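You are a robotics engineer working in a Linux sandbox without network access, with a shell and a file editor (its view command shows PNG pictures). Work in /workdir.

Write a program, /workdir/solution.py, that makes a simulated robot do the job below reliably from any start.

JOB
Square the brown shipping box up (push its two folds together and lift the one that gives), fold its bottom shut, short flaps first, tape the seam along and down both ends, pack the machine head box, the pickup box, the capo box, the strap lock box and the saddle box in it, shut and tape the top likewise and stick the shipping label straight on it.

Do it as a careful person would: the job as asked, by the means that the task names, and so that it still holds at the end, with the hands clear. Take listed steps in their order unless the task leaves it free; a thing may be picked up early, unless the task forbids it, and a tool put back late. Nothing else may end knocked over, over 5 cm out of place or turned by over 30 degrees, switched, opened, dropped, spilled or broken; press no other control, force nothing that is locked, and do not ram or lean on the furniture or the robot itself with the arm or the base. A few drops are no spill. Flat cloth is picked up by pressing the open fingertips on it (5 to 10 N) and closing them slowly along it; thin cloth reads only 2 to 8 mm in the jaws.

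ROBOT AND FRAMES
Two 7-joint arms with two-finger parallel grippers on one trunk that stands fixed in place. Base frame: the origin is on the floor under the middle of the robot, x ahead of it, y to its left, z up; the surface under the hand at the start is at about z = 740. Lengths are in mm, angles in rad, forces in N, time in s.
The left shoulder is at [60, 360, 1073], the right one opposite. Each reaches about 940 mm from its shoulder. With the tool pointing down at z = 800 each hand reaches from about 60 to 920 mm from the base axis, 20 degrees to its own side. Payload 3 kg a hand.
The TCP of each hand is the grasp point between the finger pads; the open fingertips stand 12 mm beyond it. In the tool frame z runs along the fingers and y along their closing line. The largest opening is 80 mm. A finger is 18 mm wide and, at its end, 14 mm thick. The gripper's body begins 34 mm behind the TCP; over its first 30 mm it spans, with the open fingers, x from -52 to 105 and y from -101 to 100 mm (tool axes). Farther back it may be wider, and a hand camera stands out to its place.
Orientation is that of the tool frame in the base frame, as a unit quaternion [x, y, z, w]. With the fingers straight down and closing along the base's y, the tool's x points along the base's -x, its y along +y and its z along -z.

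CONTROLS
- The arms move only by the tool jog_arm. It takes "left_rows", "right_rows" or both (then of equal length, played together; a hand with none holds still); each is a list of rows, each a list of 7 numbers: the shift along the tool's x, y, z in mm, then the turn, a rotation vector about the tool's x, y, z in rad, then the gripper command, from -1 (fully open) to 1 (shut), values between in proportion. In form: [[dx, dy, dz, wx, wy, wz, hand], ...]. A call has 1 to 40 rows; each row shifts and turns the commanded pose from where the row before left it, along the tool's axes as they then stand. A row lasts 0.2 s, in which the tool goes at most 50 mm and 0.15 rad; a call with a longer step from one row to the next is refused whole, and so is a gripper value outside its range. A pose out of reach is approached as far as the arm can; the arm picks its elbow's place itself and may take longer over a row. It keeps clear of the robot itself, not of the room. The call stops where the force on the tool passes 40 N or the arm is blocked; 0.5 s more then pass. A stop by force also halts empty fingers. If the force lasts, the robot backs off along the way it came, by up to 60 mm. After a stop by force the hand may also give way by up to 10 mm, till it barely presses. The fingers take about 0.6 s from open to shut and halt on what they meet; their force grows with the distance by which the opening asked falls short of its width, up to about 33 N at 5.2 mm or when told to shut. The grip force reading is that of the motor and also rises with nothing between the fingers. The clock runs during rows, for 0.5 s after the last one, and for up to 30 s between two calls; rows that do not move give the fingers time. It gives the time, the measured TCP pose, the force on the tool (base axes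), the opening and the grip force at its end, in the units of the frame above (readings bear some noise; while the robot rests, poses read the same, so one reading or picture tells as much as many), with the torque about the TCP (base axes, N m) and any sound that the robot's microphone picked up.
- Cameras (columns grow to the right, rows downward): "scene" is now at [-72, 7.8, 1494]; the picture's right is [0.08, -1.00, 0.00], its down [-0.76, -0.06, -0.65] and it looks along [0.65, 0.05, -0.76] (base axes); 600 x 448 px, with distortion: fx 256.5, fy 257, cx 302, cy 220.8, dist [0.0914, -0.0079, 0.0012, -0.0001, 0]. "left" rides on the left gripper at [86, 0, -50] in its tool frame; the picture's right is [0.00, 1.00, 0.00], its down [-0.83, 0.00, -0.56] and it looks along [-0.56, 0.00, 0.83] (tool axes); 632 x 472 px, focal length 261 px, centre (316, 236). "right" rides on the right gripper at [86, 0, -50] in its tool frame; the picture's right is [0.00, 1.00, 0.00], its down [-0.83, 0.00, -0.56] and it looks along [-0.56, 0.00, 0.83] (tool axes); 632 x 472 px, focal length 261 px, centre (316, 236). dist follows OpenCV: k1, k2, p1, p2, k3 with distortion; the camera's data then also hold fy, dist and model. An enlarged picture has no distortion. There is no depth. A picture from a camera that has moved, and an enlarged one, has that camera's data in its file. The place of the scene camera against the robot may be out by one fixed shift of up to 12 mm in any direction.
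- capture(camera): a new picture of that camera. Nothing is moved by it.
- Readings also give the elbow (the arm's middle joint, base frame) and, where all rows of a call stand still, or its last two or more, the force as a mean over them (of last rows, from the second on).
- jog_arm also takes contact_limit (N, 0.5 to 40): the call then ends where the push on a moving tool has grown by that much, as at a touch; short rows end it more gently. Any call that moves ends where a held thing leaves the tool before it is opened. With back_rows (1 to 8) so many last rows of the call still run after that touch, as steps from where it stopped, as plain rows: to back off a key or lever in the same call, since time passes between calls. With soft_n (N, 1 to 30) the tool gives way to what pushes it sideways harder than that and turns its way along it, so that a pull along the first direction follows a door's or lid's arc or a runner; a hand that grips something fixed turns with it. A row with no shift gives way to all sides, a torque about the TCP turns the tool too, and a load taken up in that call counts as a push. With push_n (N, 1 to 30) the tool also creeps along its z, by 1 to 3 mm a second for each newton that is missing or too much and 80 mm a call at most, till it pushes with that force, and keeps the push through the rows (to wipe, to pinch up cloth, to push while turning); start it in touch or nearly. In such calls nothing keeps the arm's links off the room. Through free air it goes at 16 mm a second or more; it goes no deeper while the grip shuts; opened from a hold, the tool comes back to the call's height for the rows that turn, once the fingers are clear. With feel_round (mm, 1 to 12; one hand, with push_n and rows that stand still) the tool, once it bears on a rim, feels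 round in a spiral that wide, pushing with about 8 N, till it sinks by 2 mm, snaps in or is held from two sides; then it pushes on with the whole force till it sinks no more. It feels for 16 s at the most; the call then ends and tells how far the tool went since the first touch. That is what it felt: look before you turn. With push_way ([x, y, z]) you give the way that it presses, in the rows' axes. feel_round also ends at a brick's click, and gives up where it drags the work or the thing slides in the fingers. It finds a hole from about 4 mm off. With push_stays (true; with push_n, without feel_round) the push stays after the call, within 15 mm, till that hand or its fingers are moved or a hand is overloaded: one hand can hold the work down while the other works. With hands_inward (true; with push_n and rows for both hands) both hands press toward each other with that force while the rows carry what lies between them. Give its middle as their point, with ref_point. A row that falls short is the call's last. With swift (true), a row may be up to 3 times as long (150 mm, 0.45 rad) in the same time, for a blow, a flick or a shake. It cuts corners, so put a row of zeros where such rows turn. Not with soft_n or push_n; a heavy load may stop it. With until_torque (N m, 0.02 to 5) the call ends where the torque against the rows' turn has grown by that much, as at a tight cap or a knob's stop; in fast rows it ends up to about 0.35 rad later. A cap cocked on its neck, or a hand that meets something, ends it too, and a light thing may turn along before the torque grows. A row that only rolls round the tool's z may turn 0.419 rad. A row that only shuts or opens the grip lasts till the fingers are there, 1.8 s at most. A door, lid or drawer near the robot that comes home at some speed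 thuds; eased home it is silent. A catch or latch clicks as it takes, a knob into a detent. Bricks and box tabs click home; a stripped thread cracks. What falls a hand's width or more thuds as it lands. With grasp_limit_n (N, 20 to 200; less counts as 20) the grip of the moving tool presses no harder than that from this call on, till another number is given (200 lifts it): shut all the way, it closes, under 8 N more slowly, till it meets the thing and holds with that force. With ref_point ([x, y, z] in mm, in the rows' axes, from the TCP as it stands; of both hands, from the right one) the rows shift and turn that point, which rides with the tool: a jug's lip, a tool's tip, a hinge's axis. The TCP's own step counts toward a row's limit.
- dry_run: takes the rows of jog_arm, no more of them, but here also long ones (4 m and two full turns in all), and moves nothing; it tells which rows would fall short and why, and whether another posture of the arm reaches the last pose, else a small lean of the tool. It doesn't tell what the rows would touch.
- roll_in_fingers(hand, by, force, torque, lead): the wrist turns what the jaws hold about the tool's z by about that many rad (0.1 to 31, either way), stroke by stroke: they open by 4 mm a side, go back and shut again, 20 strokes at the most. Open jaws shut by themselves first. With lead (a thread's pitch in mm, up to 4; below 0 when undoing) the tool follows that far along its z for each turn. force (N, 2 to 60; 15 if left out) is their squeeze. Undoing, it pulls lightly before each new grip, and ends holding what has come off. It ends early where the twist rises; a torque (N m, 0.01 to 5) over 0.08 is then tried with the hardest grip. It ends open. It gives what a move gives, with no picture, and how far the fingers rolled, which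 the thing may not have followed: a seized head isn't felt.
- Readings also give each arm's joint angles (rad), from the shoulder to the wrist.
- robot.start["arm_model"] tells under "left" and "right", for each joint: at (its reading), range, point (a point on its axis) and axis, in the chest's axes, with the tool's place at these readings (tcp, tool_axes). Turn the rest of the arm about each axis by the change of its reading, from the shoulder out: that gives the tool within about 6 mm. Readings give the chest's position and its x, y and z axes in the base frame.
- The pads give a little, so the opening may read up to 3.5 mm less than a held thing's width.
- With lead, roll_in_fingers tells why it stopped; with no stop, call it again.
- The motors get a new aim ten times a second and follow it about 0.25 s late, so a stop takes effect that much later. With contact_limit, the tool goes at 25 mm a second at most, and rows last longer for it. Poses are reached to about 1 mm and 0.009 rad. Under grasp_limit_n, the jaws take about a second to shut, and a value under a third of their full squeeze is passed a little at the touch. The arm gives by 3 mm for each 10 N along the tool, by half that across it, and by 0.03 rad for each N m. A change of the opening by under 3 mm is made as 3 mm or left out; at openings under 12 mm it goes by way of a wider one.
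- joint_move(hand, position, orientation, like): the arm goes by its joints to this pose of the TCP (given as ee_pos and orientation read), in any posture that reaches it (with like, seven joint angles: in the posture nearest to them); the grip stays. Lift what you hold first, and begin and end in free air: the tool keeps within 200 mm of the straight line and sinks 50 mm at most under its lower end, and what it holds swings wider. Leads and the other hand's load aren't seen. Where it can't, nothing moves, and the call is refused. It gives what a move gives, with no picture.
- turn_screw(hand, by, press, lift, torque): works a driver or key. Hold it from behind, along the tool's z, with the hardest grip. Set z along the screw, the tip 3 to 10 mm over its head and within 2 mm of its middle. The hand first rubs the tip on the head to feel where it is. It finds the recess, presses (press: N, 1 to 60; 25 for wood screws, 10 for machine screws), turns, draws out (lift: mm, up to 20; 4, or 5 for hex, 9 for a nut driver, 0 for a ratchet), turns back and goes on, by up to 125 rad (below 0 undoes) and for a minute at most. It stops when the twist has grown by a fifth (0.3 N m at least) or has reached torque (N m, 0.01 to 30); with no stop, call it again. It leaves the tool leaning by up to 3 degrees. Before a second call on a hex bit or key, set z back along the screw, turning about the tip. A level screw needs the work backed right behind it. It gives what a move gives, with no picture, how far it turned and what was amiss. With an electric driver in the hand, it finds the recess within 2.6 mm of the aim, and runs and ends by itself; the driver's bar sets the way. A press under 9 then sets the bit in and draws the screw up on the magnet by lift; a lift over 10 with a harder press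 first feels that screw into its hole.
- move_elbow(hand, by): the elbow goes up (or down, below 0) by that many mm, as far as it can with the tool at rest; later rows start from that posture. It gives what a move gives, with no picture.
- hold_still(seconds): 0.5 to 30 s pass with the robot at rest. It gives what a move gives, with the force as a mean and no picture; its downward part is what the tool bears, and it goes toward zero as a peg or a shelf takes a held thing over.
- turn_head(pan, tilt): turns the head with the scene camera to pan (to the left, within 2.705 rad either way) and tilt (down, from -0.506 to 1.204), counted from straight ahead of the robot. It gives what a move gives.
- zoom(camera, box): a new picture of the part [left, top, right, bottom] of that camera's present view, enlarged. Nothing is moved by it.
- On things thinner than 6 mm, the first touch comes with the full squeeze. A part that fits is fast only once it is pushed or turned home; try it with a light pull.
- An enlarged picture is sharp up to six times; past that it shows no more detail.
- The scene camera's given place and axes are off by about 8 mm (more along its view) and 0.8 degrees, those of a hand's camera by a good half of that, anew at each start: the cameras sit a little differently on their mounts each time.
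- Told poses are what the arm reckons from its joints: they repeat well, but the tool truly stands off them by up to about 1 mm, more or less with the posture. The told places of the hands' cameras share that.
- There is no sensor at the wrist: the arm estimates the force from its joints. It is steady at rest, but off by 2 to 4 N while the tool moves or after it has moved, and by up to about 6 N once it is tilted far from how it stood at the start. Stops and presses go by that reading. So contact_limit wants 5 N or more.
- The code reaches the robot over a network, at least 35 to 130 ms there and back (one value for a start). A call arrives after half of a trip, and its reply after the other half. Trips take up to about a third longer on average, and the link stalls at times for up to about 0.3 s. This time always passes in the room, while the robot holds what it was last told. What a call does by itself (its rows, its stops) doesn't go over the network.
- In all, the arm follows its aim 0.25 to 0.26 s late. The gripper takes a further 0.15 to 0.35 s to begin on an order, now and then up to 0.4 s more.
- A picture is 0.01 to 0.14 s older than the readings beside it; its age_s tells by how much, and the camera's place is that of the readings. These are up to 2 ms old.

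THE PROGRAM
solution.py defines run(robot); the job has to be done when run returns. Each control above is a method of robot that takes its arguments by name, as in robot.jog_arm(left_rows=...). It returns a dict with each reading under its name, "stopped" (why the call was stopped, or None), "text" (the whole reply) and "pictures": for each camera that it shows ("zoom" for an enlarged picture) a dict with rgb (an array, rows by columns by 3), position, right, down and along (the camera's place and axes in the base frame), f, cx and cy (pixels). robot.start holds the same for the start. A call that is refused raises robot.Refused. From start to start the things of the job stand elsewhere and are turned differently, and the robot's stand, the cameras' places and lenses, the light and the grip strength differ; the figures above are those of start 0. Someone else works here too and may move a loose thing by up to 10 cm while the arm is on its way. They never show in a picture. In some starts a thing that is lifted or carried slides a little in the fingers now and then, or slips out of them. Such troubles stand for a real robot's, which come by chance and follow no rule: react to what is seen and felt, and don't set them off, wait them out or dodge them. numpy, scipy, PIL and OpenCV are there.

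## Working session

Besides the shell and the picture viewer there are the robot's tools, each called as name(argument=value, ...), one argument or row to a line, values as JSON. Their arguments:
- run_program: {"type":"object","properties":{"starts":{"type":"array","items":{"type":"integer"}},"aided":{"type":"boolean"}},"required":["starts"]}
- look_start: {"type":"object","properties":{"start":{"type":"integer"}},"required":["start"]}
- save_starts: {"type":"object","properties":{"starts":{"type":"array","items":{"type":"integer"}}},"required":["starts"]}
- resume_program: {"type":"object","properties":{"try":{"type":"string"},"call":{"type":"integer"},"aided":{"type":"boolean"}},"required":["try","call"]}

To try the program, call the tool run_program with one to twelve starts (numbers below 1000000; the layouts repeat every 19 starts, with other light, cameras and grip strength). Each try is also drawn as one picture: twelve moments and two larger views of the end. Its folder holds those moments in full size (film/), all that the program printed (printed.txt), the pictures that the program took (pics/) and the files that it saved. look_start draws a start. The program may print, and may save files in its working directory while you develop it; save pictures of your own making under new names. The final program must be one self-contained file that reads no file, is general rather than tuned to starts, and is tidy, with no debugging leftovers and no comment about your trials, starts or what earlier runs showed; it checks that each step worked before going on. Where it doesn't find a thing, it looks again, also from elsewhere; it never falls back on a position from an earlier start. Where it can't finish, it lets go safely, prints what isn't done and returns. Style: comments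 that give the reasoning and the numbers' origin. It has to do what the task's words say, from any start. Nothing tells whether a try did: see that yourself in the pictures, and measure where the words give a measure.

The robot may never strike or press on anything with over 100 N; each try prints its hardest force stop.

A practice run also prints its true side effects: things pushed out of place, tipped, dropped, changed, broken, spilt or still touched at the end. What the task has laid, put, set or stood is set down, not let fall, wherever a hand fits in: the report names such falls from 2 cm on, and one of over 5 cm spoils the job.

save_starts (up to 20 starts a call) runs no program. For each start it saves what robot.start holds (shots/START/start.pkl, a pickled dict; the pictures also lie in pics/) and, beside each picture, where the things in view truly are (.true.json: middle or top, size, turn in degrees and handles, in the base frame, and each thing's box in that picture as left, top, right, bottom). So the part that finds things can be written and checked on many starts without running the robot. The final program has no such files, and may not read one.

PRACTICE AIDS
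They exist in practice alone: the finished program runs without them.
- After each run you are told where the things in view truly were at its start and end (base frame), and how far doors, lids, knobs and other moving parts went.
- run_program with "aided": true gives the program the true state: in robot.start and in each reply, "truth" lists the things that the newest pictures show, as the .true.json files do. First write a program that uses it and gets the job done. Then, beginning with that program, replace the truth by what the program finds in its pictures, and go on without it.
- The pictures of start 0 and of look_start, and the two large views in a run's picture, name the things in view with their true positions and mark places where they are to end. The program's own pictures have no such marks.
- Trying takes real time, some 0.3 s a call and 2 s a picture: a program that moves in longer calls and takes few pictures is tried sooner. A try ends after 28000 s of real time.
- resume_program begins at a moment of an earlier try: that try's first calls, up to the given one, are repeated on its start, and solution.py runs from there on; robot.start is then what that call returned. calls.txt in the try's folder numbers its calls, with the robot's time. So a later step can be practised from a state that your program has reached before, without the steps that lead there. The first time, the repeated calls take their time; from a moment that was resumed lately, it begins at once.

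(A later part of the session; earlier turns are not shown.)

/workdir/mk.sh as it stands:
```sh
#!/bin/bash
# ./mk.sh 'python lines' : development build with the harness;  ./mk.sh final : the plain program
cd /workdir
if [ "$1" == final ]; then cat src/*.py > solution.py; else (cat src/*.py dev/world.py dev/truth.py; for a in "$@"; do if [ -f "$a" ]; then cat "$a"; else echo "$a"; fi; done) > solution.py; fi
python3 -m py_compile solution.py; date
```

```bash
cd /workdir && sed -n 331,620p src/g_job.py
```

```text
        self.sight.find(TAPE_GUN)

    def take_gun(self):
        rig = self.rig
        strayed = apart(self.where(TAPE_GUN), self.gun_place)[0] > 15
        if strayed and self.reserve(TAPE_GUN, [fetching_gun(GUN_GRIP)], {"right": 50}) < 0.1:
            self.drag_gun(self.gun_place)
        _, (over, near, down, lift) = self.approach(TAPE_GUN, lambda: fetching_gun(GUN_GRIP), [()], {"right": 50})
        rig.move(chain([over, near]))
        rig.move(down, contact_limit=12)
        if not rig.take({"right": HANDLE_WIDTH}):
            raise Failed("the tape gun is not in the fingers")
        self.hold(TAPE_GUN, "right", SAGGED_GRIP, GUN_BALLS)
        rig.move(lift, step=20)

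    def put_gun_back(self):
        rig = self.rig
        _, near, down, away = phases = within(self.held.home, fetching_gun(GUN_GRIP))
        rig.ready({0: phases}, {}, self.things)   # the gun fits between them, as it came from there
        rig.move(near, step=25)
        rig.move(down, step=GENTLY)
        rig.grip({"right": 50})
        self.release(self.held.home)
        rig.move(away, step=25)

    def tape_seam(self, rim):
        rig = self.rig
        self.take_gun()
        for _ in range(3):
            hold, (over, down, *_) = self.approach(
                CARTON, lambda *hold: taping_held(rim, self.held.grip, hold), HOLDS, {"left": 80})
            carton, grip = self.where(CARTON), self.sight.held(TAPE_GUN, "right", GUN, self.held.grip)
            self.held = self.held._replace(grip=grip)
            if not rig.unfit(within(carton, taping_held(rim, grip, hold))):
                break
        else:
            raise Failed("the tape gun does not stay put in the fingers")

        def go(phase, step):
            """Tells whether tape came off the roll, as it does when it sticks."""
            rig.heard = ""
            rig.move(within(carton, taping(rim, grip))[phase], step=step, turn=0.08)
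            return "rip" in rig.heard

        def dab_till(sound, way, most=8):
            """Weak jaws are prised open by a steady push on the roller; they do bear a short one."""
            stop = rig.aim["right"]
            for deeper in range(3, most + 1, 5):
                if sound not in rig.heard:
                    rig.move({"right": [shifted(stop, by * carton[1] @ way) for by in (-10, -10, deeper, deeper)]}, step=14)
            return sound in rig.heard

        def along_wall(phases, way):
            """What was heard at each stop, with a "+" where the tape took and a "|" where it snapped."""
            marks = ""
            for phase in phases:
                go(phase, 5)
                dab_till("rip", way)
                marks += re.sub(r"\++", "+", "".join("+|"[sound == "snap"] for sound in re.findall("rip|snap", rig.heard)))
            return marks

        rig.move(chain([over, down]), step=12, last=GENTLY)
        self.expect(CARTON, solids=standing_carton(rim, upper=SHUT))
        seated, near = rig.opening("right"), along_wall((1, 2, 3), -X)
        go(4, 5)
        carton = shifted(carton, (4 + TOP_GIVE - rig.press("right", -Z, 10, 20)) * Z)   # the top as it is felt
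        top = [go(5, 6) and "snap" not in rig.heard]
        rig.move({"left": over["left"]}, step=25)
        plans = {key: within(carton, taping_held(rim, grip, key))[8:] for key in (hold, *HOLDS)}
        rig.set_elbow("right", plans[hold])
        over, down, *_ = plans[rig.ready(plans, {}, [CARTON], stay=["right"])]
        rig.move(down, step=15, last=GENTLY)
        top.append(go(6, 10) and "snap" not in rig.heard)
        far = along_wall((7, 8, 9), X)
        grip = (grip[0], rot(Z, PRISING * max(0, rig.opening("right") - seated)) @ grip[1])
        go(10, 4)
        dab_till("snap", X, 13)   # the blade has to bear on the wall
        go(11, 8)
        rig.move(over)
        self.put_gun_back()
        # Only the piece that runs over the top counts on the walls, and it has to reach two of the stops.
        if not all(top) or not near.endswith("++") or not far.startswith("++"):
            raise Failed("the tape has not stuck all the way")
        if self.see_long_flaps(rim, SHUT) < 80:
            raise Failed("the tape does not hold the flaps down")

    # ---- the goods

    def pick(self, name, hands=HANDS):
        """Takes a small box up. Tells whether the hand holds it upright and in line, as it does if it can."""
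        rig, box = self.rig, self.goods[name]
        plans = pickings(box, hands)
        (hand, side, pitch, yaw), (over, near, down, lift) = self.approach(
            name, lambda *key: plans[key], plans, dict.fromkeys(HANDS, goods_jaws(box)))
        rig.move(chain([over, near]))
        rig.move(down, contact_limit=8)
        in_line = rig.take({hand: box.width}, 20)
        if not -5 < rig.opening(hand) - box.width < 24:   # so much more it reads when askew
            raise Failed(f"the {name} is not in the fingers")
        balls = [(along * (box.length / 2 - 25), 0, box.height / 2, 32) for along in (-1, 0, 1)]
        self.hold(name, hand, goods_grip(box, side, pitch), balls, side)
        rig.move(lift, step=25)
        return in_line and pitch == yaw == 0

    def free_place(self):
        """A place for the held box off the work, where the hand can take it upright; failing that, its old one."""
        name, hand, grip, home, side = self.held
        box, ranked = self.goods[name], []
        handy = np.array([520, 380 if hand == "left" else -330, TABLE])
        for point in grid(handy, 320):
            if self.room.inside(point) > box.length / 2 + 25 and all(
                    np.linalg.norm(point - work[0]) > WORK_RADIUS + box.length / 2 for work in self.work.values()):
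                for yaw in range(0, 360, 45):
                    # The open fingers need room at its long sides.
                    space = self.room.space(spot(point, yaw), (box.length / 2, box.width / 2 + 15))
                    ranked += [(np.linalg.norm(point - handy) / 8 - min(50, space), spot(point, yaw))] * int(space > 16)
        places = [pose for _, pose in sorted(ranked, key=lambda r: r[0])]
        plan, arm = picking(hand, grip) + picking(hand, goods_grip(box, side))[:3], self.rig.planner.arms[hand]
        for _ in range(12):
            with self.room.supposing({"work": (self.work[TOP_RIM], standing_carton(TOP_RIM))}):
                _, key, _ = self.rig.select({k: within(pose, plan) for k, pose in enumerate(places[:200])},
                                            {hand: goods_jaws(box)})
            if key is None:
                break
            pose, load, arm.load = places.pop(key), arm.load, []
            with self.room.supposing({name: (pose, box.solids()), **goods_after(name)}):
                reserve, arm.load = self.squaring_reserve(), load
            if reserve > min(self.spare, 0) - 0.2:
                return pose
        return home

    def set_down(self):
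        rig, (name, hand, grip, *_), pose = self.rig, self.held, self.free_place()
        _, near, down, lift = phases = within(pose, picking(hand, grip))
        rig.ready({0: phases}, {})
        rig.move(near, step=25)
        rig.move(down, step=4, contact_limit=6, may_stop=True)
        rig.grip({hand: self.goods[name].width + 24})
        self.release(pose)
        rig.move(lift, step=25)

    def see_lie(self, name):
        """A small box that has slipped out of the fingers may lie on its side; it is then packed like that."""
        form = (lambda angle: GOODS[name].tipped(angle).solids(), [(0,), (90,)])
        self.sight.find(name, *form)
        point = self.where(name)[0]
        self.sight.face("left" if point[1] > 0 else "right", point, 0)   # the head alone can't tell width from height
        angle, = self.sight.find(name, *form)
        self.goods[name] = GOODS[name].tipped(90 if angle > 45 else 0)
        self.expect(name, solids=self.goods[name].solids())

    def pack(self, name):
        """The two large boxes go to the carton's ends, on its short flaps; the others are piled up between them."""
        rig, box, number = self.rig, self.goods[name], list(GOODS).index(name)
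        end = (-1, 1, 0, 0, 0)[number]
        floor = 2 * BOARD if end else BOARD + sum(below.height for below in list(self.goods.values())[2:number])
        if not self.pick(name):   # only an upright hand fits into the carton
            self.set_down()
            if not self.pick(name):
                raise Failed(f"the {name} cannot be taken squarely")
        hand = self.held.hand
        leans = [end * lean for lean in (11, 6, 16)] if end else (0, 8, -8)
        keys = [(side, lean) for lean in leans for side in (1, -1)]
        _, (over, near, down, *shove, away) = self.approach(
            CARTON, lambda *key: stowing(box, hand, end, floor, *key), keys, {})
        rig.move(chain([over, near]), step=15)
        rig.move(down, step=4, contact_limit=5, may_stop=True)
        if not rig.holds(hand, box.width):
            raise Failed(f"the {name} has left the fingers")
        rig.grip({hand: box.width + 10})
        self.release()
        if end:
            rig.move(shove[0], step=15)
            rig.grip({hand: 0})
            rig.move(shove[1], step=6)
            rig.grip({hand: 80})
            rig.move(shove[2], step=6)
            rig.grip({hand: 50})
        rig.move(away, step=25)

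    # ---- the label

    def peel_label(self):
        rig = self.rig
        # The hand has to lay it the same way round as it took it, or the glue would face up.
        side = max((1, -1), key=lambda side: min(
            self.reserve(SHIPPING_LABEL, [peeling(side)], {"right": 40}),
            self.reserve(CARTON, [laying(side, lean) for lean in PIN_LEANS], {"left": 50, "right": 0})))
        _, (over, under, lift, pinch, peel) = self.approach(SHIPPING_LABEL, peeling, [(side,)], {"right": 40})
        feeder = self.where(SHIPPING_LABEL)
        rig.move(chain([over, under]), step=20)
        rig.move(lift, step=4, jaws={"right": 20})
        rig.move(pinch, step=4, jaws={"right": 12})
        rig.grip({"right": 0})
        self.hold(SHIPPING_LABEL, "right", ORIGIN, [(0, 0, 60, 55), (0, 0, 95, 50)], side)
        self.things[FEEDER] = (feeder, LABEL[1:])
        rig.move(peel, step=5)
        with self.room.supposing({FEEDER: None, SHIPPING_LABEL: (feeder, LABEL)}):   # it is too thin to be felt
            still_there = self.sight.look(SHIPPING_LABEL, cameras=["scene"])
        if still_there and still_there.share() > SURE:
            del self.things[FEEDER]
            self.release(feeder)
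            raise Failed("the label has stayed on its feeder")

    def lay_label(self):
        rig = self.rig
        if not self.held:
            self.peel_label()
        keys = [(self.held.side, lean) for lean in PIN_LEANS]
        _, (over, near, laid, pin, leave, away) = self.approach(CARTON, laying, keys, {"left": 50})
        rig.move(chain([over, near]), step=15)
        rig.move(laid, step=4, turn=0.05)
        rig.move(pin, step=15, last=GENTLY)
        rig.grip({"right": 20})
        self.release()
        rig.move(leave, step=6)
        rig.move(away, step=20)

    def press_label(self):
        rig = self.rig
        _, (_, *dabs, away) = self.approach(CARTON, dabbing, [(1,), (-1,)], {"right": 40})
        for above, down in zip(dabs[::2], dabs[1::2]):
            rig.move(above)
            rig.move(down, step=GENTLY)
            rig.press("right", -Z, 8, 14)
            rig.move(above)
        rig.move(away)
        self.things[SHIPPING_LABEL] = (compose(self.where(CARTON), spot(LABEL_PLACE + 0.5 * Z)), LABEL[:1])
        rig.park()
        if not self.sight.look(SHIPPING_LABEL):
            raise Failed("the label is not to be seen on the carton")
        askew = apart(self.where(SHIPPING_LABEL), self.where(CARTON))[1]
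        if askew > 5:
            print(f"The label sits askew by {askew:.0f} degrees.")

    # ---- the whole

    def steps(self):
        """The job as (what is done, method, arguments)."""
        return [("find the things", self.sight.survey),
                ("make room", self.make_room),
                ("open the flat carton", self.open_carton),
                ("stand it bottom up", self.stand_bottom_up),
                ("set it square", self.set_square, BOTTOM_RIM, 134),
                ("fold its bottom shut", self.fold_flaps, BOTTOM_RIM),
                ("tape its bottom", self.tape_seam, BOTTOM_RIM),
                ("turn it over", self.turn_over),
                ("set it back in its place", self.set_square, TOP_RIM, 90),
                *((f"pack the {name}", self.pack, name) for name in GOODS),
                ("fold its top shut", self.fold_flaps, TOP_RIM),
                ("tape its top", self.tape_seam, TOP_RIM),
                ("lay the label on it", self.lay_label),
                ("press the label down", self.press_label)]

    def review(self, failed):
        """Someone else works here too: if things have been moved, or a step has failed, the way is cleared again."""
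        for name in GOODS.keys() & self.dropped.keys():
            self.see_lie(name)
            del self.dropped[name]
        if self.work and (self.sight.look_round() or failed):
            (self.clear_goods if self.shear > OPENED else self.make_room)()

    def let_go(self):
        """Gets the hands off the work after a step has gone wrong, and puts down what they hold."""
        rig = self.rig
        rig.reply = rig.robot.hold_still(seconds=1)   # emptied jaws take a moment to shut
        if self.held and self.held.name != SHIPPING_LABEL and rig.opening(self.held.hand) < 10:
            self.dropped[self.held.name] = self.held.home
            self.release(self.held.home)   # it is sought when it is next wanted
        for hand in ("right", "left"):
            rig.back_off(hand, holding=bool(self.held) and hand == self.held.hand)
        if self.held and self.held.name != SHIPPING_LABEL:
            (self.put_gun_back if self.held.name == TAPE_GUN else self.set_down)()
        rig.park()

    def do(self, what, step, *arguments):
        """Tries a step up to four times; tells whether it is done."""
        troubles = (Failed, self.rig.robot.Refused)
        for tried in range(4):
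            try:
                if tried:
                    self.let_go()
                self.review(failed=tried > 0)
                step(*arguments)
                return True
            except troubles as trouble:
                print(f"Could not {what}: {trouble}.")
        with suppress(*troubles):
            self.let_go()
        return False
```

```bash
cd /workdir && cat dev/truth.py | head -120 && ./mk.sh && timeout 500 python3 dev/smoke.py 6 2>&1 | tail -8
```

```text
# ---- development: aided harness
import copy, sys, re
FROM = None      # (run folder, step) to resume from
UNTIL = 99; SKIP = ()
SAVE = True
TRUTH = {}
def tline():
    out = []
    for n, t in TRUTH.items():
        if n == 'brown shipping box': out.append('BOX %s y%s t%s' % (t['centre'], t['yaw'], t['tilt']))
        elif n.startswith('brown shipping box ') and 'now' in t and 'back wall' not in n and abs(t['now']) > 1.5: out.append(''.join(w[0] for w in n.split()[3:]) + ':%g' % t['now'])
    return ' '.join(sorted(out))
REPLAY = None    # (run, call): feed that run's replies up to the call
def run_dir(run): return glob.glob('/workdir/runs/%03d_start%s' % (run if isinstance(run, tuple) else (run, '*')))[0]
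def packed(r):
    if isinstance(r, str): return r
    return dict(r, pictures={c: dict(p, rgb=cv2.imencode('.png', np.ascontiguousarray(p['rgb']))[1].tobytes()) for c, p in r.get('pictures', {}).items()})
def unpack(r):
    if isinstance(r, str): return r
    return dict(r, pictures={c: dict(p, rgb=cv2.imdecode(np.frombuffer(p['rgb'], np.uint8), 1)) for c, p in r.get('pictures', {}).items()})
def read_log(run):
    out = {}
    with open(run_dir(run) + '/log.pkl', 'rb') as f:
        while True:
            try: n, name, r, *_ = pickle.load(f)
            except EOFError: return out
            out[n] = (name, r)
class Spy:
    def __init__(s, robot, n=0): s.robot = robot; s.start = robot.start; s.Refused = robot.Refused; s.n = n; s.last = robot.start; s.log = open('log.pkl', 'wb'); s.old = {n: x for n, x in read_log(REPLAY[0]).items() if n <= REPLAY[1]} if REPLAY else {}
    def __getattr__(s, name):
        f = getattr(s.robot, name)
        def call(**kw):
            if s.n + 1 in s.old:
                was, r = s.old[s.n + 1]; assert was == name, ('replay differs', s.n + 1, was, name); r = unpack(r)
            else:
                try: r = f(**kw)
                except s.Refused as e: r = str(e)
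            s.n += 1; pickle.dump((s.n, name, packed(r), kw), s.log); s.log.flush()
            if isinstance(r, str): print('   REFUSED', name, r[:200]); raise s.Refused(r)
            for t in r.get('truth', []): TRUTH[t['name']] = t
            if 'left_joint angles' in r:
                s.last = r
                extra = [l for l in r['text'].split('\n') if l and not (l.split(':')[0] in r and l.startswith(('left', 'right', 'clock', 'chest', 'head', 'stops so far', 'hardest press')))]
                if extra: print('   NOTE #%d' % s.n, name, [e[:200] for e in extra])
                if name == 'move_elbow': print('   elbow #%d' % s.n, kw, r[kw['hand'] + '_joint angles'], r[kw['hand'] + '_elbow'], r[kw['hand'] + '_contact_force'])
                if name == 'joint_move':
                    d = np.abs(np.array(r[kw['hand'] + '_joint angles']) - kw['like']).max()
                    if d > 0.1: print('   posture off by %.2f' % d)
            return r
        return call
def plain(x):
    if isinstance(x, SmallBox): return {'__box': tuple(x)}
    if isinstance(x, Solid): return {'__solid': dict(x.__dict__)}
    if isinstance(x, Unknown): return {'__unknown': dict(x.__dict__)}
    if isinstance(x, dict): return {k: plain(v) for k, v in x.items()}
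    if isinstance(x, (list, tuple)): return type(x)(plain(v) for v in x)
    return x
def rich(x):
    if isinstance(x, dict) and '__box' in x: return SmallBox(*x['__box'])
    if isinstance(x, dict) and '__unknown' in x: u = Unknown((), ()); u.__dict__.update(x['__unknown']); return u
    if isinstance(x, dict) and '__solid' in x: d = x['__solid']; return Solid(d['pose'][0], d['half'], d['colour'], d['pose'][1], d['round'], d.get('vague', False))
    if isinstance(x, dict): return {k: rich(v) for k, v in x.items()}
    if isinstance(x, (list, tuple)): return type(x)(rich(v) for v in x)
    return x
def true_carton(pose, shear, lying):
    """(pose, shear) of the carton by the truth, in the frame nearest to the expected one"""
    t = TRUTH.get('brown shipping box'); w = TRUTH.get('brown shipping box left wall', {}).get('now'); b = TRUTH.get('brown shipping box back wall', {}).get('now')
    if w is None and b is not None: w = 180 - b
    if t is None: return None
    if lying: return compose(spot([*t['centre'][:2], TABLE], t['yaw']), spot((-115, 0, 0))), w or shear
    h = heading(pose[1][:, 0]); yaw = h + wrap(t['yaw'] - h, 180); R = rot(Z, yaw)
    s = shear if w is None else min((w, 180 - w), key=lambda a: abs(a - shear) + (0 if a == w else 0.01))
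    if w is not None and abs(w - 90) < 15: s = w if (t['centre'][2] > 830) else 180 - w
    c = np.array([*t['centre'][:2], TABLE]); d = R @ (HALF_SHORT * rot(Z, s) @ X + BOARD / 2 * Y)
    return (min((c + d, c - d), key=lambda p: np.linalg.norm(p - pose[0])), R), s
def pack_view(v): return dict(rgb=cv2.imencode('.png', v.raw)[1].tobytes(), pic=v.pic, balls=v.balls, camera=v.camera, error=v.error.values.copy(), mat=v.mat)
_View = View.__init__; SHOWN = []
def view_init(v, camera, picture, error, mat, balls):
    _View(v, camera, picture, error, mat, balls); v.raw = np.ascontiguousarray(picture['rgb']); v.pic = {k: x for k, x in picture.items() if k != 'rgb'}; v.mat = mat
    SHOWN.append(v)
View.__init__ = view_init
def record(sight, kind, name, **more):
    g = sight.rig
    if SAVE: pickle.dump(plain(dict(kind=kind, name=name, views=[pack_view(v) for v in SHOWN], things=dict(sight.things), truth=dict(TRUTH), call=g.robot.n, **more)), open('look_%04d.pkl' % g.robot.n, 'wb'))
def versus(name, pose, solids, shear=None):
    if name == CARTON:
        got = true_carton(pose, shear or JOB.shear, corners(pose, solids)[:, 2].max() < TABLE + 185 and pose[0][2] < TABLE + 1 and abs(corners(ORIGIN, solids).mean(0)[0]) > 50); new = got and got[0]
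    else: new = true_pose(name, TRUTH)
    if new is None: return 'no truth'
    c = corners(ORIGIN, solids).mean(0) * [1, 1, 0]
    return 'ERR %s %.1f' % (local(pose, place(new, c))[:2] - c[:2], wrap(heading(new[1][:, 0]) - heading(pose[1][:, 0]), 180 if name in GOODS else 360))
_look, _held, _survey = Sight.look, Sight.held, Sight.survey
def told_look(s, name, *a, **k):
    before = s.things[name]; TRUTH.clear(); SHOWN.clear(); t0 = time.time(); m = _look(s, name, *a, **k); quiet = sys._getframe(1).f_code.co_name == 'look_round'
    if quiet and (not m or apart(before[0], m.pose())[0] < 6): return m
    record(s, 'look', name, before=before)
    if not m: print('   look #%d %s UNSEEN %s' % (s.rig.robot.n, name, [v.camera for v in SHOWN])); return m
    print('   look #%d %s %s share %.2f of %.0f moved %s %.1f' % (s.rig.robot.n, name, ''.join(v.camera[0] for v in SHOWN), m.share(), m.shown, local(before[0], m.pose()[0])[:2], wrap(heading(m.pose()[1][:, 0]) - heading(before[0][1][:, 0]))),
          m.values[6:] if len(m.values) > 6 else '', versus(name, m.pose(), m.solids(), m.values[6] if len(m.values) == 7 else None), tline() if name == CARTON else '', '%.0fs' % (time.time() - t0))
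    return m
def told_held(s, name, hand, solids, grip):
    TRUTH.clear(); SHOWN.clear(); new = _held(s, name, hand, solids, grip); tool = s.rig.pose(hand); pose = compose(tool, inverse(new))
    record(s, 'held', name, tool=tool, grip=grip, solids=solids); t = TRUTH.get('red tape gun' if name == TAPE_GUN else name); d = compose(grip, inverse(new))
    print('   held #%d' % s.rig.robot.n, name, 'UNSEEN' if new is grip else ('shift %s turn %s' % (d[0], np.degrees(turn_between(np.eye(3), d[1])))), 'ERR %s' % (local(pose, t['centre']) - ([-141.5, 50.5, 0] if name == TAPE_GUN else solids[0].pose[0])) if t else '')
    return new
_fit = fit
def fit(views, models, *a, **k):
    if len(models) > 2: JOB.sight.models = models
    return _fit(views, models, *a, **k)
def told_survey(s):
    JOB.sight.models = []; _survey(s); TRUTH.update(layout_things(LAYOUT))
    say('survey', ' '.join('%s %s (%.2f)' % (m.name[:4], '%d %d %.1f' % (*m.pose()[0][:2], heading(m.pose()[1][:, 0])) if m.name in (BENCH, LEAFLET) else versus(m.name, m.pose(), m.solids())[4:], m.share()) for m in s.models)); del s.models
    print({c: e.values for c, e in s.errors.items()})
Sight.look, Sight.held, Sight.survey = told_look, told_held, told_survey
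def which_layout(start):
    m = re.search(r'start(\d+)', os.getcwd())
    if m: return int(m.group(1)) % 19
    return min(range(19), key=lambda n: np.linalg.norm(np.array(pickle.load(open('/workdir/shots/%d/start.pkl' % n, 'rb'))['right_ee_pos']) - start['right_ee_pos']))
_move = Rig.move; TRACE = [True]; PEEK = [False]
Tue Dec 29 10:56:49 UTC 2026
smoke ended
```

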